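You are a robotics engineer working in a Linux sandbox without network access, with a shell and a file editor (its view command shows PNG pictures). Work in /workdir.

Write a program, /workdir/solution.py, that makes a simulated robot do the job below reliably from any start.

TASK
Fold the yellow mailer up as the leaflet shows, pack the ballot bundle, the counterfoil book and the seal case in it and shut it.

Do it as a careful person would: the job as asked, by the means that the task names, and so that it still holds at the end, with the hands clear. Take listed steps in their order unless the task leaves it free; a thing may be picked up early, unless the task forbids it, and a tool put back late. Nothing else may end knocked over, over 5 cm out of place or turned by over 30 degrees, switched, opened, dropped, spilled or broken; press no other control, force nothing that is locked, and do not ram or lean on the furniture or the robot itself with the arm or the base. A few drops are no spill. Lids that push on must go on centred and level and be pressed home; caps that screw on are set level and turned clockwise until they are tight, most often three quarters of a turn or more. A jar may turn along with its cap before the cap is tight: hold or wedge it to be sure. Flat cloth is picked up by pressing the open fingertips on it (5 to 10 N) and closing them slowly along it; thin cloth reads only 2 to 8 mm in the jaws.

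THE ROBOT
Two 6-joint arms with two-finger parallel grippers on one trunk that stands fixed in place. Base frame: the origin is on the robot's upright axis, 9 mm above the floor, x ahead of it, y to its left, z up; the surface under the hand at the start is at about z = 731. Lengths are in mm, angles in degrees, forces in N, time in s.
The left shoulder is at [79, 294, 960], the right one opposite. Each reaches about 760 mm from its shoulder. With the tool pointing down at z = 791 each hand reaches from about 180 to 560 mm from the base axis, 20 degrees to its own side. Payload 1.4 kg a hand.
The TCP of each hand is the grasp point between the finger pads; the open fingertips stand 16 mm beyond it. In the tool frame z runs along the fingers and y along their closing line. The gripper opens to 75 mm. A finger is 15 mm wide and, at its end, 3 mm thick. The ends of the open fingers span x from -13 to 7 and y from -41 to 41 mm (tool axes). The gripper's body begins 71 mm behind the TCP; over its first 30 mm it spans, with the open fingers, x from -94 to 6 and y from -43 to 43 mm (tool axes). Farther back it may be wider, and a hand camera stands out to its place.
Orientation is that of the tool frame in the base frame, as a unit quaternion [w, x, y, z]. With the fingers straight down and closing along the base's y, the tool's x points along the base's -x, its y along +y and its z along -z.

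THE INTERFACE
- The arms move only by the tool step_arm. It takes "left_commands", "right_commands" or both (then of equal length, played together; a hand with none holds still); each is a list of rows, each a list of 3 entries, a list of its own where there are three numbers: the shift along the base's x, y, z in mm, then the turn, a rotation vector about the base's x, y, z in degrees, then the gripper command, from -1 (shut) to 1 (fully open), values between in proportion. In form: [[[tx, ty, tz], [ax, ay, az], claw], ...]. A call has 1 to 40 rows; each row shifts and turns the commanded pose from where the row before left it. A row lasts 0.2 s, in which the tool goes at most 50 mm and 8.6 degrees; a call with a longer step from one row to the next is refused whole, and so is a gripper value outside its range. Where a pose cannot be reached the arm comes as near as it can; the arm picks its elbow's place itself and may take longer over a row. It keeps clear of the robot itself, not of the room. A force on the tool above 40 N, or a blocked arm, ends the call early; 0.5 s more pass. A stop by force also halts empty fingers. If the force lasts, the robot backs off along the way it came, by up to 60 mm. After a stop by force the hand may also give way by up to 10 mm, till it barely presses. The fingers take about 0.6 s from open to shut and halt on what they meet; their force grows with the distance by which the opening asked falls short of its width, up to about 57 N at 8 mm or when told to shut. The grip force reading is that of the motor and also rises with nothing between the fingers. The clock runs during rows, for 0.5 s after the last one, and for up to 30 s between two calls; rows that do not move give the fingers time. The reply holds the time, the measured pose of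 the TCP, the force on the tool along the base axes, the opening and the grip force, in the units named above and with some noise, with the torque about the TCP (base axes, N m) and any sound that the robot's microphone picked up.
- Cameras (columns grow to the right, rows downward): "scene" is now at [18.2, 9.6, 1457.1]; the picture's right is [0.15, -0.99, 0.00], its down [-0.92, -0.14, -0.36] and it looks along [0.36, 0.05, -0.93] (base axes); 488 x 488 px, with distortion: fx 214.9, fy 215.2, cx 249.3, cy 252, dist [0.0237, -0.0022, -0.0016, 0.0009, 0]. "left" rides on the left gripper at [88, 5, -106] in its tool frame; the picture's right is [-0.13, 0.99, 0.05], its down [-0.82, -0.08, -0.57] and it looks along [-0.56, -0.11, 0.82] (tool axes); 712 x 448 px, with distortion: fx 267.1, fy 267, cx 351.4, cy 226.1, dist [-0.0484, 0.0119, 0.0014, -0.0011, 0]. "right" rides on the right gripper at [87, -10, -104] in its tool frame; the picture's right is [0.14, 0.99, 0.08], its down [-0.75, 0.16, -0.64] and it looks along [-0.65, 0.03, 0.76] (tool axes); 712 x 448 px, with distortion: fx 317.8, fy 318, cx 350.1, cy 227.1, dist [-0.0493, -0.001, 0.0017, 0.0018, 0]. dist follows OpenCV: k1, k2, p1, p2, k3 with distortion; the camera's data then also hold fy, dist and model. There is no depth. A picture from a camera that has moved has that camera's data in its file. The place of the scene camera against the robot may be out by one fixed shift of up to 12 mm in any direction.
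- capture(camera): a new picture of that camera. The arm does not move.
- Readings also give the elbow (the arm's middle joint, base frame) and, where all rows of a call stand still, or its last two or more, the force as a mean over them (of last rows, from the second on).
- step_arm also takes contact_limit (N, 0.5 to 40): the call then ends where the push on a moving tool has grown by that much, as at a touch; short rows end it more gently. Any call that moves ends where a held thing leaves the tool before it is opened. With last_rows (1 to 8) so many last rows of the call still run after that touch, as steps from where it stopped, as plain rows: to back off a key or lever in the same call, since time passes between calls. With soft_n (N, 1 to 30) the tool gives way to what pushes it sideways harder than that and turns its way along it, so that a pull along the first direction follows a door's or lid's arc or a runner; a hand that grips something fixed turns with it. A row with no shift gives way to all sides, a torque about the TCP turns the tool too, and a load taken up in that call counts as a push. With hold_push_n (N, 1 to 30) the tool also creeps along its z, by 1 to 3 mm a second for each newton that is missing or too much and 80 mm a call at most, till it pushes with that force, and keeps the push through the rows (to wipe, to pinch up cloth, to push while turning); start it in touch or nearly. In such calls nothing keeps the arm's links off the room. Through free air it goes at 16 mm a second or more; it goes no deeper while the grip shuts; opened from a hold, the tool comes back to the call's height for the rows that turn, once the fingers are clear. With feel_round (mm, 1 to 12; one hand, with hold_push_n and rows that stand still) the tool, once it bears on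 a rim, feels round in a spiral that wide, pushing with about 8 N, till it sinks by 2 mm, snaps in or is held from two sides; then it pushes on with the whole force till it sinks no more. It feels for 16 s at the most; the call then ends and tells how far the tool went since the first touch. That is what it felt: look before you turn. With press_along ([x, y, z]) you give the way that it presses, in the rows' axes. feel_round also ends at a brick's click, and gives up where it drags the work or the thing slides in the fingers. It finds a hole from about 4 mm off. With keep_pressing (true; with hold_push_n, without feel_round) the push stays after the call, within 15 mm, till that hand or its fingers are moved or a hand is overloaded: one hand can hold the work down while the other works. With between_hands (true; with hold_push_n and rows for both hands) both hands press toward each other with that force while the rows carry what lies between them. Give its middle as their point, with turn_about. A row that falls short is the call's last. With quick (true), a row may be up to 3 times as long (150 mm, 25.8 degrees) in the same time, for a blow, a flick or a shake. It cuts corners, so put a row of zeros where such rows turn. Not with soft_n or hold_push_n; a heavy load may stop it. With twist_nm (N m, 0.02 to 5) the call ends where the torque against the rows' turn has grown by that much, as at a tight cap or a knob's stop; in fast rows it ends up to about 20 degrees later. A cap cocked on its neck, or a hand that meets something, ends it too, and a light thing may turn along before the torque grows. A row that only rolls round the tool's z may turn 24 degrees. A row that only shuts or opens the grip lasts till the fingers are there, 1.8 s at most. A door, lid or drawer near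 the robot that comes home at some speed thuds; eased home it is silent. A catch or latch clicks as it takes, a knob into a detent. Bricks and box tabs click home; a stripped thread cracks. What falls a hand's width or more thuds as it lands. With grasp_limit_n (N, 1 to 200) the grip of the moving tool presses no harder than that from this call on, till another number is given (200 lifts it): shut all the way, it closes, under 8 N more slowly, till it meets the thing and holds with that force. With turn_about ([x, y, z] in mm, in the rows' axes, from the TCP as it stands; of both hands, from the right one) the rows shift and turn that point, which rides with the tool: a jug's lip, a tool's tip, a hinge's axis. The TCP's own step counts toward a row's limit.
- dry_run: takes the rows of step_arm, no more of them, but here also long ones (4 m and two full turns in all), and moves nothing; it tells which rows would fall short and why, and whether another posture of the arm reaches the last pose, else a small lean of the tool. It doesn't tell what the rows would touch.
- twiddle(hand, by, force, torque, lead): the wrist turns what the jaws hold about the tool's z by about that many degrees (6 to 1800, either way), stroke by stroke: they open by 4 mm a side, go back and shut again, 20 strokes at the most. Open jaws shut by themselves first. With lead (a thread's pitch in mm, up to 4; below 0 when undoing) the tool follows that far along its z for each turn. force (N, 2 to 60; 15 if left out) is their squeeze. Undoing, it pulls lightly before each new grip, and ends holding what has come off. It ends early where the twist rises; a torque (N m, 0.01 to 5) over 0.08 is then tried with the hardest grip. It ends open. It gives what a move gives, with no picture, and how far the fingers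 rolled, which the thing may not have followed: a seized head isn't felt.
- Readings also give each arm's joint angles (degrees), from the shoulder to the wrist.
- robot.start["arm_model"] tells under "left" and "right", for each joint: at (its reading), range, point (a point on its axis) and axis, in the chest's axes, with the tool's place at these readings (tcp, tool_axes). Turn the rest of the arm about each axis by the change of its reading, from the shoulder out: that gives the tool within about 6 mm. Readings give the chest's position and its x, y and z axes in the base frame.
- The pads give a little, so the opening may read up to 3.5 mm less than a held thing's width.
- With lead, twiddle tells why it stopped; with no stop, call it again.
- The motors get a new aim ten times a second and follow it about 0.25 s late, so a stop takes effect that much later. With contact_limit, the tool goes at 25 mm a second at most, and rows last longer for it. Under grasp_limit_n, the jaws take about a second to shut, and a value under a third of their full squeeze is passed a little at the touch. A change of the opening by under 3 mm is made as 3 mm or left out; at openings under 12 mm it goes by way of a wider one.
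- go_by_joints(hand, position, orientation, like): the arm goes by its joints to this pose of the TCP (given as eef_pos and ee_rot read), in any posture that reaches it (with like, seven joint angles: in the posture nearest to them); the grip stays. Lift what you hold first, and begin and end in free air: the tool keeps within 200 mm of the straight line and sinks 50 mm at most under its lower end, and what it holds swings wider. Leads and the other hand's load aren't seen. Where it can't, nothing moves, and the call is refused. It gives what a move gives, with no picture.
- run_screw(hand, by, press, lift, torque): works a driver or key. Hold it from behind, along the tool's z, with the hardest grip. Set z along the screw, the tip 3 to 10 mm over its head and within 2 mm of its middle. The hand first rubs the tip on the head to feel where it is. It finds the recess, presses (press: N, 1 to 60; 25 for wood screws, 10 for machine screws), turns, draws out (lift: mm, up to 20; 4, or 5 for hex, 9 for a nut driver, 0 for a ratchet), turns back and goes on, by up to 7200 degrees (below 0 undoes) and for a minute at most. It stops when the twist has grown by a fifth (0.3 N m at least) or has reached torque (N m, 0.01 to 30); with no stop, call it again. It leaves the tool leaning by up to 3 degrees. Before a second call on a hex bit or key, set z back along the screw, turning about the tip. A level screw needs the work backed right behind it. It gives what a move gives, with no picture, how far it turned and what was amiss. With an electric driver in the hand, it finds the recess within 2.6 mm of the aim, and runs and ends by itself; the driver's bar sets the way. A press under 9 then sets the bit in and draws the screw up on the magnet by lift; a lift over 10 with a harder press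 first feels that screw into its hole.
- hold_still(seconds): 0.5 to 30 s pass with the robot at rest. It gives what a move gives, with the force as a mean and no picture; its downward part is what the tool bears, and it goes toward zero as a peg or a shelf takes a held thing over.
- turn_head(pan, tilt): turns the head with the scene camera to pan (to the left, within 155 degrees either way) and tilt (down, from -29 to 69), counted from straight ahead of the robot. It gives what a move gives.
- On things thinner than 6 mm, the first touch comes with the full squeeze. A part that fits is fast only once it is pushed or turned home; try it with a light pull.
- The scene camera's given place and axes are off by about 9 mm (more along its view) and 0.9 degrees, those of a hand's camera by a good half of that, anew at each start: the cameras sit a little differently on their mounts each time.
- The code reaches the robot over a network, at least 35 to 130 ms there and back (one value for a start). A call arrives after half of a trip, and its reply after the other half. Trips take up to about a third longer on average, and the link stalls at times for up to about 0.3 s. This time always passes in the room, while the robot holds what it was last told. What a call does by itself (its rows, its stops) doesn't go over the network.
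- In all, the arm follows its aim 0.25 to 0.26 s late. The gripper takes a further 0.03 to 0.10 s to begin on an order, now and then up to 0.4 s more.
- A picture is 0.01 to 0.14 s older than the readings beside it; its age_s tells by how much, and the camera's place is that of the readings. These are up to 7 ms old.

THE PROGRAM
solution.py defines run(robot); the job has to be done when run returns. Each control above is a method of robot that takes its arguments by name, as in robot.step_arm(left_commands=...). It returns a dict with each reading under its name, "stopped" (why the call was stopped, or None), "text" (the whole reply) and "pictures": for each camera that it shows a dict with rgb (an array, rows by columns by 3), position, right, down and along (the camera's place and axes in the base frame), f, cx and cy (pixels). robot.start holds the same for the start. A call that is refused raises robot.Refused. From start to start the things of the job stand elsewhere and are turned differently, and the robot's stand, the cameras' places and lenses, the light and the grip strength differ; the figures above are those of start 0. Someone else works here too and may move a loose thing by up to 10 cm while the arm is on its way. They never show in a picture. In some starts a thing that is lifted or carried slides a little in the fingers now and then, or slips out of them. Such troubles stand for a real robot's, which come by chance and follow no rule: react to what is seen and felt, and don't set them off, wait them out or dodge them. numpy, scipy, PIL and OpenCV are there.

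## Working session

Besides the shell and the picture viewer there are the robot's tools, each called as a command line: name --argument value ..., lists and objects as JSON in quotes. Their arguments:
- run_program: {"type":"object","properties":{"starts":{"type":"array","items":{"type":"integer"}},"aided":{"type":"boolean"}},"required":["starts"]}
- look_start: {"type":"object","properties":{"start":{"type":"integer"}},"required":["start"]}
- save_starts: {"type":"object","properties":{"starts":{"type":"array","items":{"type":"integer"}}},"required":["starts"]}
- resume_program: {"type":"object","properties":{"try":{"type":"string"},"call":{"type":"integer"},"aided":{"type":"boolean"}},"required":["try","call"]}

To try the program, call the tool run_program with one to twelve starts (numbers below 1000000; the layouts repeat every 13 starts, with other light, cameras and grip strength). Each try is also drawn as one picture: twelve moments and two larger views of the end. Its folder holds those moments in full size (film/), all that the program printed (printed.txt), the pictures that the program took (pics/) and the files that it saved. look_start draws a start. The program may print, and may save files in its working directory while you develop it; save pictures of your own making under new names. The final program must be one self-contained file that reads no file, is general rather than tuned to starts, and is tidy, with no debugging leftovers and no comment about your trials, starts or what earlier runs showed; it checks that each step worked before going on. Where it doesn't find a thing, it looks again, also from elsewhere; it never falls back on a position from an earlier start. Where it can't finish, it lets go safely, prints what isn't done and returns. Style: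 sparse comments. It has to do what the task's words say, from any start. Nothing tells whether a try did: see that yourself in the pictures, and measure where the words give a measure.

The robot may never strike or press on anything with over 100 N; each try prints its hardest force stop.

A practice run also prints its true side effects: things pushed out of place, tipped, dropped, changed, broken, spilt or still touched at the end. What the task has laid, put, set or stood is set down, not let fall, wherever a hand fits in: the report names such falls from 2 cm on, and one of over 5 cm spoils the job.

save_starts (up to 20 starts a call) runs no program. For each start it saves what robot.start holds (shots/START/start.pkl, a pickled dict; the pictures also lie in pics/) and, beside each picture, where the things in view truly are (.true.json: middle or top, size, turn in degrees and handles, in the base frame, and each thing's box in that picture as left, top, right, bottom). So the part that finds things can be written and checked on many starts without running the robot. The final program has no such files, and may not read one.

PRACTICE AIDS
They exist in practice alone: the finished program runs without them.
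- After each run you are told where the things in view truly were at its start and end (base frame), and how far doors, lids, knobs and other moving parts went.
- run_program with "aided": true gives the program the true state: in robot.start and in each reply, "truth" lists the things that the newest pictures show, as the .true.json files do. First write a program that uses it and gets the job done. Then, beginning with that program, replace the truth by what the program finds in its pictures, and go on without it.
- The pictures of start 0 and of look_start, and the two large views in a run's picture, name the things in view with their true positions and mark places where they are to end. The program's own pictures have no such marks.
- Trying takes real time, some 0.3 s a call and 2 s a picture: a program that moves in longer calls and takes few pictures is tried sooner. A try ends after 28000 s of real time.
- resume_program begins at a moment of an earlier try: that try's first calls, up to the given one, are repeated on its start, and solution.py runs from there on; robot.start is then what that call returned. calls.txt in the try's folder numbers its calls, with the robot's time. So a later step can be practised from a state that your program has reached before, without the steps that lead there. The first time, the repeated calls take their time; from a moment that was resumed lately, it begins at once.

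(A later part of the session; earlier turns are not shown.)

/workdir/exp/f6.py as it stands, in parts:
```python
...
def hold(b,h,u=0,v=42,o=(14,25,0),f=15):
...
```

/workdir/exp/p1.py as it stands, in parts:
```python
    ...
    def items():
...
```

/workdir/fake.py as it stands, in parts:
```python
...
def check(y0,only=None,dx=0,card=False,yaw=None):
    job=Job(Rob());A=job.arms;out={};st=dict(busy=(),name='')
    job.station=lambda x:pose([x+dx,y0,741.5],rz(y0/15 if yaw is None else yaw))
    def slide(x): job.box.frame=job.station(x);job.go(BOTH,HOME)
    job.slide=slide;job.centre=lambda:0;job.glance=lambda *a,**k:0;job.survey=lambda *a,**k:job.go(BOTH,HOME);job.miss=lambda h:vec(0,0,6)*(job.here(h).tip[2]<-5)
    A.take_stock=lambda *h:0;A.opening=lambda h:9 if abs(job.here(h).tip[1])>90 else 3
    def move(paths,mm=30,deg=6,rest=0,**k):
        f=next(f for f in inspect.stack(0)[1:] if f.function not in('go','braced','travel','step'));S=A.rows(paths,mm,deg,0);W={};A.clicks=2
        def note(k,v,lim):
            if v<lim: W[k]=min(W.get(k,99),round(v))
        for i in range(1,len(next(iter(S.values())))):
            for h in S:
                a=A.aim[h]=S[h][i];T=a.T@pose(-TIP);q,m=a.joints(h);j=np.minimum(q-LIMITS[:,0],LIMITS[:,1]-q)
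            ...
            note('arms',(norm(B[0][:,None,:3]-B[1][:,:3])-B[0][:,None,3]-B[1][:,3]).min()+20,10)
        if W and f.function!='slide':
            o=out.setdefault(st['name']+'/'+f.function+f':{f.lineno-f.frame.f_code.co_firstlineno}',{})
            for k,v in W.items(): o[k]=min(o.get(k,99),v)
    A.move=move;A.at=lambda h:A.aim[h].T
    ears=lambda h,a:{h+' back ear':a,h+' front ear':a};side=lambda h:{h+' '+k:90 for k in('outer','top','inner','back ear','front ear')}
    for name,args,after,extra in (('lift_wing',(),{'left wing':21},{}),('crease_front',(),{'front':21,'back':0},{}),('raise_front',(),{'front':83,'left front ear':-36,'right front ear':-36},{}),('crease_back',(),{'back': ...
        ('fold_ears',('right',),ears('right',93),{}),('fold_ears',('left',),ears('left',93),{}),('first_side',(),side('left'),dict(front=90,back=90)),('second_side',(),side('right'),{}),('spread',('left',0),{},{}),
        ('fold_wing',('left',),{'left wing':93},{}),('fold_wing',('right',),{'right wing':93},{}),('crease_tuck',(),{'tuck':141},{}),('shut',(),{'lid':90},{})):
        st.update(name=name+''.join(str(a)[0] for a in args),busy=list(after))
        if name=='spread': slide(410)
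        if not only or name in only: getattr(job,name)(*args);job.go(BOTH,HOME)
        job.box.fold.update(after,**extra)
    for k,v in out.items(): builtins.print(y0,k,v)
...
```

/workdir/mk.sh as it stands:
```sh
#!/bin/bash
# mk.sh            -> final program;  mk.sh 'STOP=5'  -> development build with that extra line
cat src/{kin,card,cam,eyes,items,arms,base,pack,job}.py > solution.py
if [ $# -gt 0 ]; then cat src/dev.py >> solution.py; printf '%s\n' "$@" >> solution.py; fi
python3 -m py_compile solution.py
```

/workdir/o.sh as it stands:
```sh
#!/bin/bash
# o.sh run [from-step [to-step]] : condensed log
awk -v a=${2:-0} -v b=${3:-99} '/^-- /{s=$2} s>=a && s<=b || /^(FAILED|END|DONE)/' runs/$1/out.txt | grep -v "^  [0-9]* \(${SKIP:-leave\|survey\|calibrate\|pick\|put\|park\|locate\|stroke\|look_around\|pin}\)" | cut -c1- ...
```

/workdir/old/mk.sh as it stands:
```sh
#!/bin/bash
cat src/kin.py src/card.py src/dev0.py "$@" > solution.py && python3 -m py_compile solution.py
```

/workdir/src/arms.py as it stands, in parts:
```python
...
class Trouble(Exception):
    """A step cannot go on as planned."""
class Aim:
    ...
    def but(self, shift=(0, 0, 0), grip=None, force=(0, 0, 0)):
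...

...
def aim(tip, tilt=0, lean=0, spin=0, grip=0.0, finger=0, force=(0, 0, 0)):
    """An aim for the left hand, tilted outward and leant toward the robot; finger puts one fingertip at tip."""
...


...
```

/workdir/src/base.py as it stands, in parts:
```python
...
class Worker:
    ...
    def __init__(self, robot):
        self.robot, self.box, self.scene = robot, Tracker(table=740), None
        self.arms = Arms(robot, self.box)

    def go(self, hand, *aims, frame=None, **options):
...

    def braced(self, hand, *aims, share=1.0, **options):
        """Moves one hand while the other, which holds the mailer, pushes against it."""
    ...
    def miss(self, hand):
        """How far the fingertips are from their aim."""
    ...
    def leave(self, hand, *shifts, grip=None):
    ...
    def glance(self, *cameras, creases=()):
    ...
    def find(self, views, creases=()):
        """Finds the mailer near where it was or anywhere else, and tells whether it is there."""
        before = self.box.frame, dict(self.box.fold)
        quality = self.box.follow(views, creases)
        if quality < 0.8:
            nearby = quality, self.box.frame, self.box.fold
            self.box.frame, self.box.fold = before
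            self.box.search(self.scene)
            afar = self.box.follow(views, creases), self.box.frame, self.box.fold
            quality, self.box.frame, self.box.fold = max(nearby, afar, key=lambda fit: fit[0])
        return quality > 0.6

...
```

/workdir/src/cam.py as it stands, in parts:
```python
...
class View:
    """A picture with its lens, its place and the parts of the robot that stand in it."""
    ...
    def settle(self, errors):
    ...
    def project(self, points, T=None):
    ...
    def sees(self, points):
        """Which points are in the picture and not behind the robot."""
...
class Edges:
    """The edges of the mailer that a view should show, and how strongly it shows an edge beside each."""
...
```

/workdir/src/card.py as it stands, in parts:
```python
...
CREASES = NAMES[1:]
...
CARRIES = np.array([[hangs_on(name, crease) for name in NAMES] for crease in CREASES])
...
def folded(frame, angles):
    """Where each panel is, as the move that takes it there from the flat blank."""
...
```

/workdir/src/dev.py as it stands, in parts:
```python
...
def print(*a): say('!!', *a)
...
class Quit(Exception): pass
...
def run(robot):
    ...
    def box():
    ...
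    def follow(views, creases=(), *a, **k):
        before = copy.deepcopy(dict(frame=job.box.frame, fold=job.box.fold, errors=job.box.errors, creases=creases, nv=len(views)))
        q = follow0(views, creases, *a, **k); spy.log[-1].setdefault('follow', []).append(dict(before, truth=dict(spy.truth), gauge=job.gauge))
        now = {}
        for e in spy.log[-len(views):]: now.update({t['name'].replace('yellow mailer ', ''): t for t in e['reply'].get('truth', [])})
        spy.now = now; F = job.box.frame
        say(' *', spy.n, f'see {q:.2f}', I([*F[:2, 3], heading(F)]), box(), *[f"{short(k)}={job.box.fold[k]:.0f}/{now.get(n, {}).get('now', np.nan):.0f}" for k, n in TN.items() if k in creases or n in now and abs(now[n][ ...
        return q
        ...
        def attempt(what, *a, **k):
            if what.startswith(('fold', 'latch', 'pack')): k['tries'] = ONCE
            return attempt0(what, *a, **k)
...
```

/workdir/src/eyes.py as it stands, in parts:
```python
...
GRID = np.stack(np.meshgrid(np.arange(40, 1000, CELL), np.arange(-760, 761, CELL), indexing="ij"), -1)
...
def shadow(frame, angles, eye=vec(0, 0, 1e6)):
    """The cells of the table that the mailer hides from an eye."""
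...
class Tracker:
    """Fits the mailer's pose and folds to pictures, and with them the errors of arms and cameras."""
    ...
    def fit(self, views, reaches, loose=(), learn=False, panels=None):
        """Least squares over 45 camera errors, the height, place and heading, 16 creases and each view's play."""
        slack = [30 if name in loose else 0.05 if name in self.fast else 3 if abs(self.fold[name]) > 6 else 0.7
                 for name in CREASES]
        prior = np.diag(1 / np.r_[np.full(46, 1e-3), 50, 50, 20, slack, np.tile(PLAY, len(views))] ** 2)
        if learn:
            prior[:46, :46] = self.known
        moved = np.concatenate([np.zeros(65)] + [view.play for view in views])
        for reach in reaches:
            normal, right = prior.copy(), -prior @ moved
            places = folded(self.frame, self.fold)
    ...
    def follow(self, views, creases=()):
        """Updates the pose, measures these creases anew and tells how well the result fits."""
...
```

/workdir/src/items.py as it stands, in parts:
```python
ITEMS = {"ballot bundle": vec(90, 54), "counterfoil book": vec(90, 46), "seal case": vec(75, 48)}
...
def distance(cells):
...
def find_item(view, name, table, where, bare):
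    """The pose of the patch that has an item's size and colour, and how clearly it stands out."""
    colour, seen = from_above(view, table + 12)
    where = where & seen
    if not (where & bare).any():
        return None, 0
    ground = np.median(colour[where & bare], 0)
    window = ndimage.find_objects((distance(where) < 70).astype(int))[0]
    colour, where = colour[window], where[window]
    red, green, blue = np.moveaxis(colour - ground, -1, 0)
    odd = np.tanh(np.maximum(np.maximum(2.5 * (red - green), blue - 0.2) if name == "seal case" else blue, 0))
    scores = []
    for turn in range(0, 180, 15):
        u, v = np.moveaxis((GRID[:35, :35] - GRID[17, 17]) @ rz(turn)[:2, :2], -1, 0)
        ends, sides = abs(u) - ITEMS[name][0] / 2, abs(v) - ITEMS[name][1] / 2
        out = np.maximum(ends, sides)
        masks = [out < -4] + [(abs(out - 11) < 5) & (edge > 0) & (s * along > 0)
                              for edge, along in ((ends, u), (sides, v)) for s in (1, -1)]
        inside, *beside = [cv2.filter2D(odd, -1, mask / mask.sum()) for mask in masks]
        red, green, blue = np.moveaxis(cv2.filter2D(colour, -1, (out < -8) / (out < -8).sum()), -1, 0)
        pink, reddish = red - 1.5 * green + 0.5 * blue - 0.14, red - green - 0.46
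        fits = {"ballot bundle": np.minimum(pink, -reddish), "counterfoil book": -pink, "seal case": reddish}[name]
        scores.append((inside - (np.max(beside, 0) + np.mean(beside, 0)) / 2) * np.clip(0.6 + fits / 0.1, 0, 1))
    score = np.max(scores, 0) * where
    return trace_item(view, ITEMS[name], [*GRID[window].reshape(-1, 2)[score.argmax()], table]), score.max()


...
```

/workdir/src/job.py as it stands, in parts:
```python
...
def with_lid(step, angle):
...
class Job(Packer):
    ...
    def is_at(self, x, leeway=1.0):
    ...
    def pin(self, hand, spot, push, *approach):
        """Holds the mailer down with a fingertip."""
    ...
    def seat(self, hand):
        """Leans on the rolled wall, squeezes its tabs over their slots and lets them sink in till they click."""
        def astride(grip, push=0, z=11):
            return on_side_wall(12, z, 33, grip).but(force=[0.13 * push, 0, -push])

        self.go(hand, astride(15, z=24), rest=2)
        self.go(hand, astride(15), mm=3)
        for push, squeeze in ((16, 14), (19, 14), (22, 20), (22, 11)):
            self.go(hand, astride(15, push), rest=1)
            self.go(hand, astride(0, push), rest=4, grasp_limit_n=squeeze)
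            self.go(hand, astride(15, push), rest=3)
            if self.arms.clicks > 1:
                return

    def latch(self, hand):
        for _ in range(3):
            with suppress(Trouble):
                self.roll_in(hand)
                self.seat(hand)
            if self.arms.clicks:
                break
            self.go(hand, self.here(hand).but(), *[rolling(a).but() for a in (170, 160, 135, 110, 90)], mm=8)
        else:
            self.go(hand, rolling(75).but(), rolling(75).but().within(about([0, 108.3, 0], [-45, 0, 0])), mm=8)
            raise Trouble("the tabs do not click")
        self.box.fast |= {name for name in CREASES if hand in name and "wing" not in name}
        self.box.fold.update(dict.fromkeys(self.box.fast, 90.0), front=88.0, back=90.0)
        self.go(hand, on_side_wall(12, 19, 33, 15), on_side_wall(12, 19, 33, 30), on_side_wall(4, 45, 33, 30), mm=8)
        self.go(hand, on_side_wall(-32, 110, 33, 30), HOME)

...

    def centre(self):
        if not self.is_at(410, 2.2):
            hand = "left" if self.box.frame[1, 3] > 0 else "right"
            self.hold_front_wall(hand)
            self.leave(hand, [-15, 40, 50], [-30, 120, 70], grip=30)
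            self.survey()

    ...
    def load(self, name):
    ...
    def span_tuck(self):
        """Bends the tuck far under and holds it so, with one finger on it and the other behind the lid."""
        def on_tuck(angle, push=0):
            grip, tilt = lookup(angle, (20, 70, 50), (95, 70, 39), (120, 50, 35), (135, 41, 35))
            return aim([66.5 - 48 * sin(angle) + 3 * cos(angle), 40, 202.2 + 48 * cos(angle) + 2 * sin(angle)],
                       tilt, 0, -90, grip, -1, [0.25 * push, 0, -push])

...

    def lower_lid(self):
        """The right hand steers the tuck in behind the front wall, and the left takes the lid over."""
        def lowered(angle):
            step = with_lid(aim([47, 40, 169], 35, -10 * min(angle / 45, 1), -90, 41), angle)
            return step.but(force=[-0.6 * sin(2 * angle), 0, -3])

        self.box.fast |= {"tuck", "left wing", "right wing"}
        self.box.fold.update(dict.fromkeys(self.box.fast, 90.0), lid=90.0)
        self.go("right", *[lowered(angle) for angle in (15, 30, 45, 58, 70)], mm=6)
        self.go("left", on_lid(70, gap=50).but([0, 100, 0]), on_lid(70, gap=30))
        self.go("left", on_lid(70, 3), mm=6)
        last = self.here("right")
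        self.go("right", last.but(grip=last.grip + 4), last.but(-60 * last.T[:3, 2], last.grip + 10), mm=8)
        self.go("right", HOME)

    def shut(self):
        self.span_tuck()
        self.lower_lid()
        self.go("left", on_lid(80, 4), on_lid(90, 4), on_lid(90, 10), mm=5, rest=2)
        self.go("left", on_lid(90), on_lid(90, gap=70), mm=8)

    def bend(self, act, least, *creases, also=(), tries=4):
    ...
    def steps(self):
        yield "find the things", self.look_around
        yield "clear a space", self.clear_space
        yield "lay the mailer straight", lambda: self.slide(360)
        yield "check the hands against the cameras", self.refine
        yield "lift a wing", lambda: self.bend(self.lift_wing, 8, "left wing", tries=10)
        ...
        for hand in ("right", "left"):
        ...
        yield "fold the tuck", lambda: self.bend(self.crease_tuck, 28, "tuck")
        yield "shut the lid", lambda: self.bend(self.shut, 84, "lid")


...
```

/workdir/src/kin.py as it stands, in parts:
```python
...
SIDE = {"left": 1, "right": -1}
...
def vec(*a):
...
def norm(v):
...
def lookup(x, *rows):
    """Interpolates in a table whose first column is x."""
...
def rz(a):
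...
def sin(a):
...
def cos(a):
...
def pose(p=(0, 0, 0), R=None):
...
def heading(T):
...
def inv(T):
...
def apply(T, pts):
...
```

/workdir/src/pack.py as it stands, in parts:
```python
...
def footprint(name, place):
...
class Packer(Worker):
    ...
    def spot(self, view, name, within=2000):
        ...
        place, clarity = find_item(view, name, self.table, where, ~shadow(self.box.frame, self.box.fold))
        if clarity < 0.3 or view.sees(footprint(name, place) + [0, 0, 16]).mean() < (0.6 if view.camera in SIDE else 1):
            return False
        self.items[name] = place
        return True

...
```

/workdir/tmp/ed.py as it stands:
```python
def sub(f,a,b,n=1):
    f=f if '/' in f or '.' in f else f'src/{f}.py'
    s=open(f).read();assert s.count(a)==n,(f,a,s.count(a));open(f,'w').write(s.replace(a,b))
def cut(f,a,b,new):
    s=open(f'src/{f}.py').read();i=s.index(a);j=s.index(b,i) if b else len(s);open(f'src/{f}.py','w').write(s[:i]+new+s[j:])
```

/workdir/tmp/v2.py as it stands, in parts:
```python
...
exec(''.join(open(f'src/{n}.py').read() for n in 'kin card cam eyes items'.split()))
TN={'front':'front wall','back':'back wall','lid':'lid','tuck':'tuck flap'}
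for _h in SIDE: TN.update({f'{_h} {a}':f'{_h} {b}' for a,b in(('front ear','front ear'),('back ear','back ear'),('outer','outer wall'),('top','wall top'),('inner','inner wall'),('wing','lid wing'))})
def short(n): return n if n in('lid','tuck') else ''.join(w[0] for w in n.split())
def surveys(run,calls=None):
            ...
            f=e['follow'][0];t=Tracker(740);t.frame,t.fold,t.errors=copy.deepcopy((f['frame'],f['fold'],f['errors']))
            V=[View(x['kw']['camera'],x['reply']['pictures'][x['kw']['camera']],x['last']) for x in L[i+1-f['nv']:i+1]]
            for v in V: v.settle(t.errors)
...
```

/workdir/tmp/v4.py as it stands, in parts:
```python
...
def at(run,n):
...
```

```bash
cd /workdir && cat > tmp/e.py <<'EOF'
exec(open('tmp/ed.py').read())
sub('items','''    odd = np.tanh(np.maximum(np.maximum(2.5 * (red - green), blue - 0.2) if name == "seal case" else blue, 0))
''','''    odd = {"ballot bundle": np.maximum(3 * (red - 1.5 * green + 0.5 * blue), blue), "counterfoil book": blue,
           "seal case": np.maximum(2.5 * (red - green), blue - 0.2)}[name]
    odd = np.tanh(np.maximum(odd, 0))
''')
sub('pack','''        if clarity < 0.3 or view.sees(footprint(name, place) + [0, 0, 16]).mean() < (0.6 if view.camera in SIDE else 1):
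            return False
''','''        if clarity < 0.12 or view.sees(footprint(name, place) + [0, 0, 16]).mean() < (0.6 if view.camera in SIDE else 1):
            return False
        if clarity < 0.3 and not (name in self.items and norm(place[:3, 3] - self.items[name][:3, 3]) < 15):
            return False
''')
EOF
python3 tmp/e.py; cat > tmp/it.py <<'EOF'
# replay item spotting on logged runs
import re,glob
exec(open('tmp/v2.py').read().split("if __name__")[0])
for run in sorted(sum((glob.glob(f'runs/{a}*') for a in sys.argv[1:]),[])):
    L=pickle.load(open(run+'/log.pkl','rb'));M=pickle.load(open(run+'/marks.pkl','rb'));D={e['n']:e for e in L};o=[];done=set()
    if not M: continue
    top,leaf=M[0]['job']['top'],M[0]['job']['leaflet']
    for n,c,name,x,y in re.findall(r'\* (\d+) spot (\w+) (\w+ \w+) \w+ \[(-?\d+) (-?\d+)',open(run+'/out.txt').read()):
        e=[e for e in L if e['n']<=int(n) and e['call']=='capture' and e['kw']['camera']==c]
        if not e or (e[-1]['n'],name) in done: continue
        e=e[-1];done.add((e['n'],name));F=[x for x in L if 'follow' in x];f=next((x for x in F if x['n']>e['n']),F[-1])['follow'][0]
        v=View(c,e['reply']['pictures'][c],e['last']);v.settle(f['errors'])
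        w=(distance(top)<10)&(distance(leaf)>20)&(norm(GRID-[int(x),int(y)])<(160 if c=='scene' else 130))
        p,cl=find_item(v,name,f['frame'][2,3]-1.5,w,~shadow(f['frame'],f['fold']))
        t=[t for t in e['reply'].get('truth',[]) if t['name']==name];err=norm(p[:2,3]-apply(f['gauge'],t[0]['centre'])[:2]) if t else -1
        o.append(f"{c[0]}{name[0].upper()}{cl*100:.0f}"+(f"!{err:.0f}@{e['n']}" if not 0<=err<8 else ''))
    print(run[5:],*o)
EOF
python3 tmp/it.py 079 080
```

```text
079_start0 sB54 sC75 sS78 sB49 sB54 lB61!8@32
079_start1 sB52 sC68 sS76 lB36 sC68 lC32!8@34
079_start3 sB60 sC79 sS72 lB45 sB65 sB62 lB43 sS71 lS76
079_start5 sB49 sC60 sS49 sC61 lC35 sB52 lB31
079_start7 sB51 sC65 sS67
079_start9 sB27 sC62 sS63 lS67 sC34!20@32 sC62 rC47 rC46 rC47
080_start0 sB54 sC75 sS78 lB62!9@18 sB47!22@309 sB54 lB61 sB66 sC74 rC35 sC82 sS52 sS78 lS81 sS47!11@379
080_start1 sB53 sC68 sS76 lB35 sC68 lC32!8@34 sB59 sB56 lB39 sB69 sC0!143@337 sC62!9@340 lC47!12@343 sC77 sS1!143@360 sS77 rS76 sS55!12@387
080_start11 sB69 sC77 sS49 lB50 sS49 lS68 sC72 rC58!14@50 sB57 sB66 lB46 sB79 sC71!14@506 sC79 rC65!13@512 sC86 sS40!27@529 sS55 lS61 sS28!12@556
080_start2 sB50 sC77 sS63 lB44 sC77 rC68
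080_start6 sB56 sC76 sS74 lC68 sB59 lB44 sB59 lB44 sB60 lB44 sB59 lB44
080_start8 sB57 sC69 sS51 lC64!12@18 sS52 lS67 sB39!21@404 sB56 rB40 sB59 sC54!16@427 sC74 lC61!9@433 sC75 sS50 lS65 sS38!12@474
```

```bash
cd /workdir && cat > tmp/it2.py <<'EOF'
exec(open('tmp/v4.py').read().split("if __name__=='__main__':\n    I")[0])
I=[]
for a in sys.argv[1:]:
    r,n,k=a.split(':');n=int(n);t,v=at(r,n);name=next(x for x in ITEMS if x[0]==k)
    L=pickle.load(open(f'runs/{r}/log.pkl','rb'));e=next(e for e in L if e['n']==n);g=next(x for x in L if x['n']>=n and 'follow' in x)['follow'][0]['gauge']
    tr=next(x for x in e['reply']['truth'] if x['name']==name);T=g@pose(tr['centre'],rz(tr['yaw']))
    p,c=find_item(v,name,t.frame[2,3]-1.5,norm(GRID-T[:2,3])<130,~shadow(t.frame,t.fold));print(a,(inv(T)@p)[:2,3].round(),round(heading(inv(T)@p)))
    im=(255*(np.clip(v.rgb,0,255)/255)**.7).astype(np.uint8);s=5 if v.camera=='scene' else 1;im=cv2.resize(im,None,fx=s,fy=s)
    for P,z,col in((T,8,(0,255,0)),(p,16,(255,0,0))):
        q=(v.project(apply(P,np.array([[1,1,1],[1,-1,1],[-1,-1,1],[-1,1,1]])*[*ITEMS[name]/2,z]))+.5)*s-.5;cv2.polylines(im,[q.round().astype(np.int32)],True,col,1)
    I.append(cv2.getRectSubPix(im,(280,280),tuple(q.mean(0))))
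cv2.imwrite('tmp/a.png',np.hstack(I)[...,::-1])
EOF
python3 tmp/it2.py 080_start11:512:c 080_start1:343:c 080_start8:18:c 080_start0:309:b 080_start11:529:s
```

```text
080_start11:512:c [13.  1.] -1
080_start1:343:c [10. -6.] -179
080_start8:18:c [12. -1.] -1
080_start0:309:b [-3. 22.] -167
080_start11:529:s [ 2. 27.] 176
```

View /workdir/tmp/a.png

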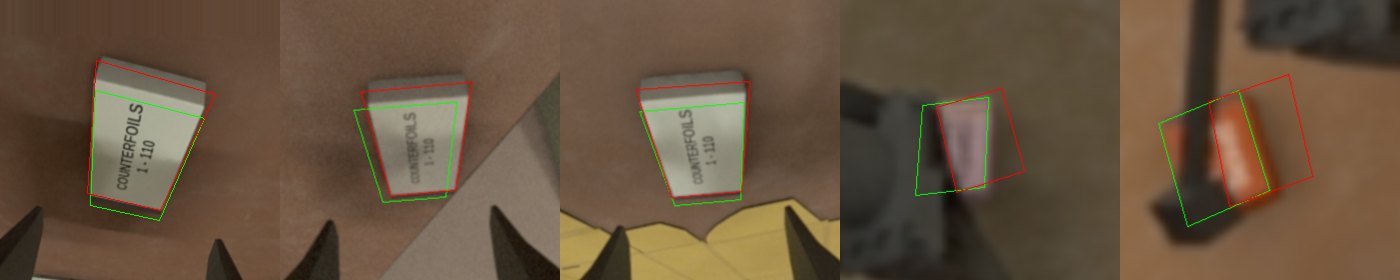

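```bash
cd /workdir && SKIP='survey\|let_go\|clamp\|release\|leave\|first\|reach' W=140 ./o.sh 080_start8 11 11 | head -42; echo;  SKIP='survey\|let_go\|clamp\|release\|leave\|first\|reach' W=140 ./o.sh 080_start11 12 12 | head -24
```

```text
-- 11 roll the left wall in
  248 press_lid_forward l[152 65 52]e[-3 -1 -4]F[-3 0 2]g0 box[-2 -1 -1] 
  249 press_lid_forward l[67 65 100]e[-1 -2 4]F[4 1 0]g0 box[-3 0 0]t4 f=92 b=92
 * 257 see 0.94 [406 -6 -1] box[2 -1 -1] b=78/76
  258 roll_over l[0 115 96]e[-2 -3 3]F[0 2 0]g63 r[-64 59 45]e[-3 7 -4]F[1 1 4]g3 box[2 -1 -1] lbe=91 lo=90 lt=8 li=7
  259 roll_over l[8 84 55]e[-3 -3 0]F[-2 2 3]g63 r[-64 59 45]e[-3 8 -5]F[0 0 3]g3 box[2 -1 -1] lbe=96 lt=50 li=56
  261 press_lid_forward r[151 65 99]e[1 1 0]F[-1 0 1]g0 box[2 -1 -1] 
  262 press_lid_forward r[66 65 130]e[-5 -1 1]F[2 1 -1]g0 box[-7 1 -10] b=88 lbe=90 lt=53 lw=22
  263 roll_in l[8 104 24]e[0 -13 6]F[-1 -1 4]g10 box[-5 -14 -8] lfe=90 lt=70 li=110
  266 seat l[12 105 24]e[1 -4 6]F[0 -1 0]g16 box[5 -7 -4] 
  267 seat l[12 105 11]e[4 -4 8]F[-3 2 8]g14 box[8 -4 -4] li=106
  270 seat l[12 105 11]e[2 -3 0]F[-1 0 22]g13 box[8 -4 -4] 
  271 seat l[12 105 11]e[2 -3 0]F[-2 0 22]g13 box[8 -4 -4] 
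  272 seat l[12 105 11]e[2 -4 0]F[-1 -1 19]g16 box[8 -4 -4] 
  273 seat l[12 105 11]e[2 -4 -1]F[0 -2 22]g16 box[8 -4 -4] 
  274 seat l[12 105 11]e[1 -3 -1]F[0 1 23]g13 box[8 -4 -4] 
  275 seat l[12 105 11]e[1 -4 -1]F[-1 -1 21]g15 box[8 -4 -4] 
  276 seat l[12 105 11]e[1 -4 -1]F[0 -1 20]g15 box[8 -4 -4] 
  277 seat l[12 105 11]e[1 -2 -1]F[-1 1 23]g10 box[8 -4 -4] li=110
  278 seat l[12 105 11]e[1 -3 -1]F[0 0 21]g15 box[8 -4 -4] 
  279 seat l[12 105 11]e[1 -3 -1]F[0 -1 21]g15 box[8 -4 -4] 
  280 seat l[12 105 11]e[1 -2 -1]F[-2 1 23]g10 box[8 -4 -4] 
  281 seat l[12 105 11]e[1 -4 -1]F[1 0 20]g15 box[8 -4 -4] 
  282 latch l[8 83 65]e[-2 -1 -2]F[1 0 -1]g68 box[6 -3 -4] 
  283 press_lid_forward r[151 65 99]e[0 0 -2]F[-2 1 2]g0 box[6 -3 -4] 
  284 press_lid_forward r[66 65 130]e[-6 -1 1]F[0 0 0]g0 box[-9 -2 -10] 
  285 roll_in l[8 104 24]e[-9 -6 -4]F[0 -2 0]g10 box[-6 -8 -7] 
  >> 286 ['stopped in row 7 (left hand): the held thing left the tool; the commanded pose is now the measured one']
  289 seat l[12 105 24]e[-3 1 -3]F[1 -2 -2]g16 box[8 1 -4] 
  290 seat l[12 105 11]e[1 0 2]F[-2 2 5]g14 box[12 0 -4] li=107
  293 seat l[12 105 11]e[-1 1 -1]F[-3 1 22]g14 box[12 0 -4] 
  294 seat l[12 105 11]e[-1 1 -1]F[-2 2 22]g13 box[12 0 -4] 
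  295 seat l[12 105 11]e[-1 0 -1]F[-1 0 22]g16 box[12 0 -4] 
  296 seat l[12 105 11]e[-2 0 -2]F[-1 -1 22]g16 box[12 0 -4] 
  297 seat l[12 105 11]e[-2 0 -2]F[-3 1 24]g13 box[12 0 -4] 
  298 seat l[12 105 11]e[-2 0 -2]F[0 -1 21]g16 box[12 0 -4] 
  299 seat l[12 105 11]e[-2 0 -2]F[-1 -1 22]g16 box[12 0 -4] 
  300 seat l[12 105 11]e[-2 1 -2]F[-2 0 25]g12 box[12 0 -4] 
  301 seat l[12 105 11]e[-2 0 -2]F[-1 -2 22]g15 box[12 0 -4] 
  302 seat l[12 105 11]e[-2 0 -2]F[-1 0 22]g15 box[12 0 -4] 
  303 seat l[12 105 11]e[-2 1 -2]F[-2 1 24]g12 box[11 0 -4] 
  304 seat l[12 105 11]e[-2 0 -2]F[-1 0 22]g15 box[11 0 -4] 

-- 12 roll the right wall in
  363 tow l[-14 105 44]e[0 0 -3]F[2 -1 3]g9 box[3 -1 0] 
 * 365 see 0.98 [412 0 0] box[1 -1 0] lt=78/88 li=99/93
  366 second_side l[-16 111 44]e[-3 2 -3]F[1 -2 1]g9 box[-4 3 0]t7 
  369 second_side l[-16 105 44]e[-3 2 -3]F[-1 2 3]g9 box[-3 3 0] ro=11 rt=6 ri=5
 * 371 see 0.97 [407 2 0] box[2 1 0] b=89/88 lt=78/88 li=99/93
  372 roll_over r[0 115 96]e[2 -1 4]F[0 1 -2]g62 l[-12 103 44]e[-2 0 -3]F[-1 1 4]g9 box[5 0 1] ro=90
  373 roll_over r[8 84 55]e[-3 -2 -3]F[-2 1 2]g62 l[-12 103 44]e[-2 2 -3]F[-1 2 5]g9 box[5 0 1] rt=94 ri=12
  374 roll_in r[8 104 24]e[3 -4 9]F[-1 2 8]g13 box[6 2 1] rt=70 ri=104
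  375 seat r[12 105 24]e[1 -4 9]F[-3 0 3]g16 box[6 2 1] rfe=90 rt=75 ri=96
  376 seat r[12 105 11]e[3 -4 16]F[-5 1 12]g17 box[6 2 1] 
  379 seat r[12 105 11]e[2 -4 -1]F[-2 1 19]g15 box[6 2 1] rt=72 ri=103
  380 seat r[12 105 11]e[2 -4 -1]F[-1 1 20]g14 box[6 2 1] 
  381 seat r[12 105 11]e[2 -4 -1]F[-1 0 19]g14 box[6 2 1] 
  382 seat r[12 105 11]e[1 -4 -1]F[-1 0 21]g14 box[6 2 1] 
  383 seat r[12 105 11]e[1 -4 -1]F[-1 0 20]g14 box[6 2 1] 
  384 seat r[12 105 11]e[1 -4 -1]F[-1 0 21]g14 box[6 2 1] 
  385 seat r[12 105 11]e[1 -4 -1]F[-1 1 19]g14 box[6 2 1] 
  386 seat r[12 105 11]e[1 -3 -1]F[-2 0 21]g14 box[6 2 1] 
  387 seat r[12 105 11]e[1 -3 -1]F[-1 1 21]g13 box[6 2 1] ri=106
  388 seat r[12 105 11]e[1 -4 -1]F[0 -2 18]g16 box[6 2 1] 
  389 seat r[12 105 11]e[1 -3 -1]F[0 0 21]g13 box[6 2 1] 
  390 seat r[12 105 11]e[1 -4 -1]F[1 0 19]g16 box[6 2 1] 
  391 latch r[8 83 65]e[0 0 0]F[2 -2 0]g68 box[6 2 1] 
```

```bash
cd /workdir && for s in 0 1 8 11; do echo "## $s"; grep -n "click, click" runs/080_start$s/out.txt | cut -d: -f1 | while read n; do head -$((n+1)) runs/080_start$s/out.txt | tac | awk '{print} /roll_in/{exit}' | tac | grep -v '>>' | cut -c1-100 | sed 's/\[12 105 11\]//' | awk 'NR<=4||NR>n-0{print}' n=0 | tail -12; echo; done; done | head -80; grep -c seat runs/080_start*/out.txt
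```

```text
## 0
  242 release_lid r[-58 245 142]e[0 -1 1]F[-1 1 0]g0 box[-1 -12 -2] 
  243 seat l[12 105 24]e[-1 -2 2]F[0 -1 -1]g15 box[3 0 -3] lt=58
  244 seat le[-1 1 3]F[-2 1 4]g15 box[3 3 -3] 
  247 seat le[-3 2 0]F[-1 -1 20]g15 box[3 4 -3] lt=70 li=106
  248 seat le[-3 3 0]F[-2 1 23]g12 box[3 4 -3] 
  249 seat le[-3 2 0]F[0 -1 19]g15 box[3 4 -3] 
  250 seat le[-3 2 -1]F[-1 -1 22]g15 box[3 4 -3] 
  251 seat le[-3 3 0]F[0 0 23]g11 box[3 3 -3] li=110
  252 seat le[-3 2 -1]F[-1 0 22]g15 box[3 4 -3] 
  253 seat le[-3 2 -1]F[-1 -1 22]g15 box[3 4 -3] 
  254 seat le[-3 4 -1]F[-1 0 21]g9 box[3 4 -3] lt=73 li=107
  255 seat le[-3 2 -2]F[0 -1 20]g15 box[3 4 -3] lt=84 li=95

  294 roll_in r[8 104 24]e[-5 0 -1]F[0 -1 2]g10 box[5 2 1] ri=108
  295 seat r[12 105 24]e[-2 1 -1]F[0 -1 -1]g15 box[5 2 1] ri=104
  296 seat re[-2 0 1]F[-2 0 5]g15 box[5 2 1] rt=80 ri=99

## 1
  264 release_lid r[-57 246 139]e[-1 0 3]F[3 1 0]g1 box[1 -12 -3] 
  265 seat l[12 105 24]e[0 -2 6]F[-1 0 0]g14 box[6 -2 -3] lt=62
  266 seat le[2 0 3]F[0 0 5]g14 box[8 1 -3] 
  270 seat le[-1 0 -1]F[-1 -1 19]g13 box[8 1 -3] lt=69 li=108
  271 seat le[-1 0 -2]F[-2 2 21]g10 box[8 1 -3] li=110
  272 seat le[-1 -1 -2]F[0 -1 19]g15 box[8 1 -3] li=107
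  273 seat le[-1 -1 -2]F[0 -1 19]g15 box[8 1 -3] 
  274 seat le[-1 0 -2]F[0 1 22]g10 box[8 1 -3] li=110
  275 seat le[-1 -1 -2]F[1 -2 18]g15 box[8 1 -3] 
  276 seat le[-1 -1 -2]F[0 -2 18]g15 box[8 1 -3] 
  277 seat le[-1 1 -2]F[0 0 19]g9 box[9 1 -2] lt=72
  278 seat le[-2 -1 -3]F[0 -1 18]g15 box[9 1 -2] lt=82 li=97

  300 roll_in r[8 104 24]e[3 -3 9]F[0 0 5]g8 box[6 2 1] rfe=90 rt=72 ri=108
  301 seat r[12 105 24]e[3 -2 7]F[0 -1 1]g14 box[6 2 1] rt=77 ri=102
  302 seat re[-2 0 1]F[-2 0 6]g14 box[7 2 1] rt=80 ri=99

## 8
  354 release_lid r[-41 249 141]e[1 1 3]F[2 1 0]g0 box[17 -18 -4] lid=-1 lt=58 li=120 lw=28
  355 seat l[12 105 24]e[10 -5 13]F[0 0 2]g15 box[17 -4 -4] lt=54 li=118
  356 seat le[3 1 3]F[-1 1 5]g15 box[16 2 -4] 
  360 seat le[1 3 -1]F[-1 -1 21]g15 box[16 2 -4] lt=70 li=106
  361 seat le[1 3 -1]F[-2 0 23]g13 box[16 2 -4] 
  362 seat le[1 3 -1]F[-2 2 22]g13 box[16 2 -4] 
  363 seat le[1 2 -1]F[-1 -1 21]g16 box[16 2 -4] 
  364 seat le[1 3 -1]F[-2 1 24]g12 box[16 2 -4] 
  365 seat le[1 3 -1]F[-2 -1 21]g15 box[16 2 -4] 
  366 seat le[1 3 -1]F[-2 0 22]g15 box[16 2 -4] 
  367 seat le[0 4 -1]F[-1 0 22]g9 box[16 2 -4] li=110
  368 seat le[0 3 -2]F[1 0 21]g15 box[16 2 -4] lt=83 li=97

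  390 roll_in r[8 104 24]e[2 -2 10]F[0 1 3]g9 box[7 1 1] rfe=90 rt=72 ri=108
  391 seat r[12 105 24]e[0 -3 9]F[-1 0 1]g15 box[7 1 1] rt=76 ri=103
  392 seat re[-3 0 1]F[-2 0 5]g15 box[7 1 1] rt=80 ri=99

## 11
  339 seat le[1 2 3]F[-1 1 5]g13 box[5 3 -2] 
  342 seat le[0 2 2]F[-2 0 22]g16 box[5 3 -2] lt=70 li=107
  343 seat le[0 4 2]F[-3 2 25]g12 box[5 3 -2] 
  344 seat le[0 3 1]F[-2 -1 22]g16 box[5 3 -2] 
  345 seat le[0 3 1]F[-2 0 25]g16 box[5 3 -2] 
  346 seat le[0 4 1]F[-3 1 28]g12 box[5 3 -2] 
  347 seat le[-1 3 1]F[-1 0 24]g15 box[5 3 -2] 
  348 seat le[0 3 1]F[-1 0 25]g15 box[5 3 -2] 
  349 seat le[-1 5 1]F[-1 1 26]g11 box[5 3 -2] 
  350 seat le[0 3 1]F[-1 -1 25]g14 box[5 3 -2] 
  351 seat le[0 3 1]F[-1 0 26]g14 box[5 3 -2] 
  352 seat le[-1 5 0]F[-2 0 24]g9 box[8 4 -1] lt=81 li=99

  468 roll_in r[8 104 24]e[-3 0 -2]F[1 0 1]g9 box[1 1 0] 
  469 seat r[12 105 24]e[-1 1 0]F[1 -1 -1]g15 box[1 1 0] rt=73
  470 seat re[-1 1 1]F[-2 0 3]g15 box[1 1 0] rt=80 ri=99
  474 seat re[-5 -1 -4]F[0 1 21]g15 box[1 1 0] rt=90 ri=91

runs/080_start0/out.txt:30
runs/080_start1/out.txt:16
runs/080_start11/out.txt:75
runs/080_start2/out.txt:0
runs/080_start6/out.txt:0
runs/080_start8/out.txt:58
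```

```bash
cd /workdir && cat > tmp/e.py <<'EOF'
exec(open('tmp/ed.py').read())
cut('job','''        self.go(hand, astride(15, z=24), rest=2)''','    def latch','''        self.go(hand, astride(0, z=24), rest=3, grasp_limit_n=35)
        self.go(hand, astride(15, z=24), rest=2)
        self.go(hand, astride(15), mm=3)
        for push, squeeze in ((14, 25), (17, 35), (20, 45)):
            self.go(hand, astride(15, 1), astride(0, 1), rest=4, grasp_limit_n=squeeze)
            self.go(hand, astride(0, push), rest=1, grasp_limit_n=5)
            if self.miss(hand)[2] < 4:
                self.go(hand, astride(15, push), rest=3)
            if self.arms.clicks > 1:
                return

''')
sub('job','''        for _ in range(3):
            with suppress(Trouble):
                self.roll_in''','''        for _ in range(2):
            with suppress(Trouble):
                self.roll_in''')
cut('job','''        def on_tuck(angle, push=0):''','    def lower_lid','''        def on_tuck(angle, lid=0):
            r, grip, tilt, push = lookup(angle, (20, 54, 70, 50, 0), (48, 55, 70, 46, 0), (70, 54, 70, 43, 2.2),
                                         (95, 51, 70, 39, 3.6), (120, 49, 52, 35, 3.5), (135, 48, 41, 35, 3))
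            tip = aim([66.5 - r * sin(angle) + 3 * cos(angle), 40, 202.2 + r * cos(angle) + 2 * sin(angle)])
            return aim(with_lid(tip, lid).tip, tilt, 0, -90, grip, -1, [0.25 * push * (angle > 90), 0, -push])

        self.centre(1.3)
        self.pin("left", aim([-52, 86, 73], 60, 0, -90), 6, [-10, 70, 50], [0, 0, 25])
        # On a steep tuck the fingertip slides, and the lid leans forward until it takes hold.
        start = min(self.box.fold["tuck"], 80)
        leans = np.clip((68 - start) / 3, 0, 9) * vec(0.1, 0.8, 1, 0.6, 0.2)
        above = on_tuck(start - 20).but()
        self.go("right", above.but([-30, 170, -40]), above.but([0, 85, 0]), above, grasp_limit_n=200)
        self.braced("right", *map(on_tuck, np.linspace(start + 5, 95, 5), leans), on_tuck(120), on_tuck(135), mm=6, rest=1)
        self.leave("left", [0, 5, 18], [-10, 70, 40])
        self.box.fold["tuck"] = 135.0
        self.glance("left", "right", creases=["lid", "tuck"])
        if self.box.fold["tuck"] < 115:
            raise Trouble("the tuck has slipped from the fingers")

''')
sub('job','''    def centre(self):
        if not self.is_at(410, 2.2):''','''    def centre(self, leeway=2.2):
        if not self.is_at(410, leeway):''')
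sub('dev','creases=creases, nv=len(views)))','creases=creases, nv=len(views), fast=job.box.fast))')
sub('tmp/v2.py',"            V=[View(","            t.fast=f.get('fast',{k for k in CREASES if abs(t.fold[k]-90)<1 and k not in('back','front','lid')})\n            V=[View(")
EOF
python3 tmp/e.py; cat > tmp/t.py <<'EOF'
exec(open('tmp/v2.py').read().split("if __name__")[0])
def sup(t,V,fold,mask=None):
    return round(sum((lambda e:e.length@(e.strength-.3))(Edges(v,folded(t.frame,fold),3,mask)) for v in V))
for run,calls in (('080_start1',[470,490]),('081_start1',[486]),('080_start0',[464]),('080_start8',[559]),('080_start11',[626])):
  for n,t,V,f in surveys(run,calls):
    t.fit(V,(25,15,8,5),panels=~CARRIES[CREASES.index('lid')]);print(run,n,'tuck',round(t.fold['tuck']),'b',round(t.fold['back']),'true',f['truth']['lid']['now'],f['truth']['tuck flap']['now'])
    A=(-6,-3,0,3,6,50,53,56,59,81,84,87,90,93)
    for b in (t.fold['back'],90.5):
        for m in (CARRIES[CREASES.index('lid')],None): print('  ',[sup(t,V,{**t.fold,'lid':a,'back':b},m) for a in A])
EOF
python3 tmp/t.py
```

```text
080_start1 470 tuck 103 b 97 true 1.7 57.6
   [40, 12, -6, 6, 11, 6, -5, -26, -17, 87, 44, 32, 27, 25]
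   [299, 278, 251, 259, 262, 189, 175, 155, 165, 272, 268, 276, 278, 281]
   [-6, 8, 39, 100, 58, -18, -28, -27, -21, -25, -15, 8, 25, 14]
   [270, 285, 316, 382, 331, 192, 180, 179, 169, 190, 197, 218, 244, 256]
080_start1 490 tuck 87 b 91 true 1.7 67.7
   [-13, -36, -35, -23, -44, -18, -22, -43, -54, -16, 4, 52, 42, 4]
   [243, 220, 220, 232, 214, 175, 163, 120, 97, 97, 118, 189, 238, 218]
   [-31, -30, -33, -22, -45, -22, -24, -45, -57, -15, -2, 44, 42, 8]
   [225, 227, 224, 235, 213, 181, 164, 124, 97, 100, 113, 175, 233, 219]
081_start1 486 tuck 90 b 98 true 55.2 47.1
   [-129, -128, -121, -109, -109, -38, -65, -59, -61, 27, 26, 19, 6, -15]
   [-8, -8, -2, 13, 15, 99, 72, 78, 76, 117, 127, 124, 133, 113]
   [-159, -156, -138, -134, -134, -31, -26, 49, 2, -18, -22, -18, 7, 10]
   [-51, -45, -28, -24, -25, 106, 113, 186, 132, 123, 125, 120, 121, 135]
080_start0 464 tuck 90 b 100 true 91.4 88.3
   [-123, -113, -108, -97, -97, -18, 7, 10, 21, -2, 5, 5, 18, 24]
   [166, 173, 177, 184, 181, 175, 198, 195, 206, 225, 245, 250, 287, 302]
   [-174, -166, -150, -143, -135, -9, -12, 29, 12, 60, 80, 128, 139, 105]
   [127, 132, 148, 152, 160, 229, 210, 246, 211, 262, 282, 357, 406, 384]
080_start8 559 tuck 90 b 92 true 91.0 88.7
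   [-159, -144, -137, -130, -122, -8, 10, 17, 36, 80, 149, 161, 95, 67]
   [96, 110, 117, 117, 129, 185, 181, 185, 202, 255, 327, 380, 340, 319]
   [-168, -156, -146, -139, -130, -28, -8, 13, 22, 57, 73, 146, 136, 102]
   [91, 101, 110, 116, 118, 169, 183, 183, 190, 233, 251, 336, 377, 353]
080_start11 626 tuck 90 b 91 true 91.0 88.7
   [-164, -153, -142, -135, -111, -17, 17, 15, 48, 85, 132, 156, 135, 96]
   [137, 147, 156, 161, 183, 204, 227, 205, 235, 284, 330, 370, 406, 380]
   [-170, -156, -147, -138, -113, -30, 1, 18, 33, 69, 91, 154, 142, 134]
   [134, 144, 154, 161, 193, 193, 221, 212, 222, 268, 292, 384, 410, 417]
```

```bash
cd /workdir && cat > tmp/e.py <<'EOF'
exec(open('tmp/ed.py').read())
sub('eyes','slack = [30 if name in loose else 0.05 if name in self.fast else','slack = [0.05 if name in self.fast else 30 if name in loose else')
sub('job','''        self.box.fast |= {name for name in CREASES if hand in name and "wing" not in name}
        self.box.fold.update(dict.fromkeys(self.box.fast, 90.0), front=88.0, back=90.0)
''','''        self.box.fast |= {"front", "back"} if self.box.fast else set()
        self.box.fast |= {name for name in CREASES if hand in name and "wing" not in name}
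        self.box.fold.update(dict.fromkeys(self.box.fast, 90.0), front=89.0, back=90.5)
''')
sub('job','''        self.box.fast |= {"tuck", "left wing", "right wing"}
        self.box.fold.update(dict.fromkeys(self.box.fast, 90.0), lid=90.0)
''','''        self.box.fold.update(tuck=90.0, lid=90.0)
''')
sub('job','''    def shut(self):
''','''    def shut(self):
        if self.box.fold["lid"] > 30:
            raise Trouble("the lid has sprung half open")
        self.box.fast |= {"left wing", "right wing"}
''')
sub('job','''        leans = np.clip((68 - start) / 3, 0, 9) * vec(0.1, 0.8, 1, 0.6, 0.2)
        above = on_tuck(start - 20).but()
''','''        leans = np.clip((68 - start) / 3, 0, 8) * vec(0, 0.8, 1, 0.6, 0.2) + self.box.fold["lid"] * vec(1, 1, 1, 0.7, 0.4)
        above = on_tuck(start - 20, leans[0]).but()
''')
sub('job','self.bend(self.shut, 84, "lid")','self.bend(self.shut, 84, "lid")')
EOF
python3 tmp/e.py; cat > tmp/ev.py <<'EOF'
# replay all crease measurements; prints the bad ones
import glob
exec(open('tmp/v2.py').read().split("if __name__")[0])
ALL=int(sys.argv[1])
if ALL:
    def support(self,views,crease,angle):
        places=folded(self.frame,{**self.fold,crease:angle})
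        return sum((lambda e:e.length@(e.strength-.3))(Edges(v,places,3)) for v in views)
    Tracker.support=support
E=[];t0=time.time()
for run in sorted(sum((glob.glob(f'runs/{a}*') for a in sys.argv[2:]),[])):
  for n,t,V,f in surveys(run[5:]):
    if not f['creases']: continue
    if 'right outer' in t.fast:
        t.fast|={k for k in CREASES if k not in('lid','tuck') and 'wing' not in k};t.fast-={'tuck','left wing','right wing'};t.fold.update(dict.fromkeys(t.fast,90.),back=90.5)
    if 'lid' in f['creases'] or 'tuck' in f['creases']: t.fast|={'left wing','right wing'};t.fold.update({'left wing':92,'right wing':93})
    q=t.follow(V,f['creases'])
    e={k:(t.fold[k],f['truth'][m]['now']) for k,m in TN.items() if m in f['truth'] and (k in f['creases'] or k in('lid','tuck')) and k not in t.fast}
    E+=[abs(a-b) for a,b in e.values()]
    if any(abs(a-b)>5 for a,b in e.values()): print(run[5:],n,f'{q:.2f}',*[f'{short(k)}={a:.0f}/{b:.0f}' for k,(a,b) in e.items()])
print(len(E),np.median(E),np.mean(np.minimum(E,10)),time.time()-t0)
EOF
(python3 tmp/ev.py 0 080 081 > tmp/o0.txt &  python3 tmp/ev.py 1 080 081 > tmp/o1.txt; wait); cat tmp/o0.txt; echo; cat tmp/o1.txt
```

```text
080_start0 219 0.98 f=75/76 b=58/58 lid=3/0 tuck=-6/-0 lfe=92/92 lbe=82/83
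080_start0 452 0.40 lid=0/17 tuck=108/106
080_start1 284 0.98 f=87/88 b=91/88 lid=-5/1 tuck=8/-0
080_start1 296 0.94 b=90/88 lid=-5/1 tuck=6/-0
080_start1 314 0.99 lid=-3/0 tuck=5/-0
080_start1 460 0.50 lid=-0/13 tuck=139/101
080_start1 480 0.71 lid=90/11 tuck=119/118
080_start8 338 0.97 f=86/87 b=91/88 lid=-3/1 tuck=2/-0 lt=88/70 li=44/107
080_start8 374 0.97 f=87/88 b=88/87 lid=-3/-1 tuck=6/-0
080_start8 386 0.96 b=89/88 lid=-3/-1 tuck=5/-0
080_start8 547 0.83 lid=1/2 tuck=123/132
081_start1 474 0.57 lid=0/14 tuck=139/103
240 0.8263012784476256 1.6474884889845685 92.67505049705505

080_start0 452 0.40 lid=0/17 tuck=108/106
080_start0 464 0.99 lid=90/91 tuck=126/88
080_start1 284 0.98 f=87/88 b=91/88 lid=-5/1 tuck=8/-0
080_start1 296 0.94 b=90/88 lid=-5/1 tuck=6/-0
080_start1 314 0.99 lid=-3/0 tuck=5/-0
080_start1 460 0.50 lid=-0/13 tuck=139/101
080_start1 480 0.71 lid=90/11 tuck=119/118
080_start11 626 0.99 lid=89/91 tuck=123/89
080_start8 338 0.97 f=86/87 b=91/88 lid=-3/1 tuck=2/-0 lt=88/70 li=44/107
080_start8 374 0.97 f=87/88 b=88/87 lid=-3/-1 tuck=6/-0
080_start8 386 0.96 b=89/88 lid=-3/-1 tuck=5/-0
080_start8 547 0.83 lid=1/2 tuck=123/132
081_start1 474 0.57 lid=0/14 tuck=139/103
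240 0.8481523663035953 1.684472780664526 281.84126710891724
```

```bash
cd /workdir && cat > tmp/e.py <<'EOF'
exec(open('tmp/ed.py').read())
sub('base','self.robot, self.box, self.scene = robot, Tracker(table=740), None','self.robot, self.box, self.scene, self.quality = robot, Tracker(table=740), None, 0')
sub('base','''        quality = self.box.follow(views, creases)
        if quality < 0.8:
            nearby = quality,''','''        self.quality = self.box.follow(views, creases)
        if self.quality < 0.8:
            nearby = self.quality,''')
sub('base','''            quality, self.box.frame, self.box.fold = max(nearby, afar, key=lambda fit: fit[0])
        return quality > 0.6''','''            self.quality, self.box.frame, self.box.fold = max(nearby, afar, key=lambda fit: fit[0])
        return self.quality > 0.6''')
sub('job','if self.box.fold["tuck"] < 115:','if self.box.fold["tuck"] < 115 or self.miss("right")[2] > 14:')
sub('job','''lambda: self.bend(self.shut, 84, "lid")''','''lambda: self.attempt(
            "shut the lid", self.shut, lambda: self.box.fold["lid"] > 84 and self.quality > 0.88, "lid", "tuck")''')
sub('dev',"('fold', 'latch', 'pack')","('fold', 'latch', 'pack', 'shut')")
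sub('fake.py',"job.centre=lambda:0","job.centre=lambda *a:0")
sub('fake.py',"{'tuck':141}","{'tuck':41}")
EOF
python3 tmp/e.py; ./mk.sh;  python3 fake.py 'check(0,("shut",),card=True);check(18,("shut",),13,card=False,yaw=5);check(-18,("shut",),-13,card=False,yaw=-5)' | cut -c1-250 | head -30; ./mk.sh 'ONCE=3'
```

```text
0 shut/lower_lid:7 {'r finger/front': -1, 'r tip/front': 4}
0 shut/lower_lid:11 {'r tip/front': -1, 'r finger/front': -1}
18 shut/span_tuck:14 {'r q4': -11, 'r reach': -1}
18 shut/span_tuck:15 {'r reach': 3}
-18 shut/lower_lid:11 {'r q3': 5}
-18 shut/lower_lid:12 {'r q3': 6}
```

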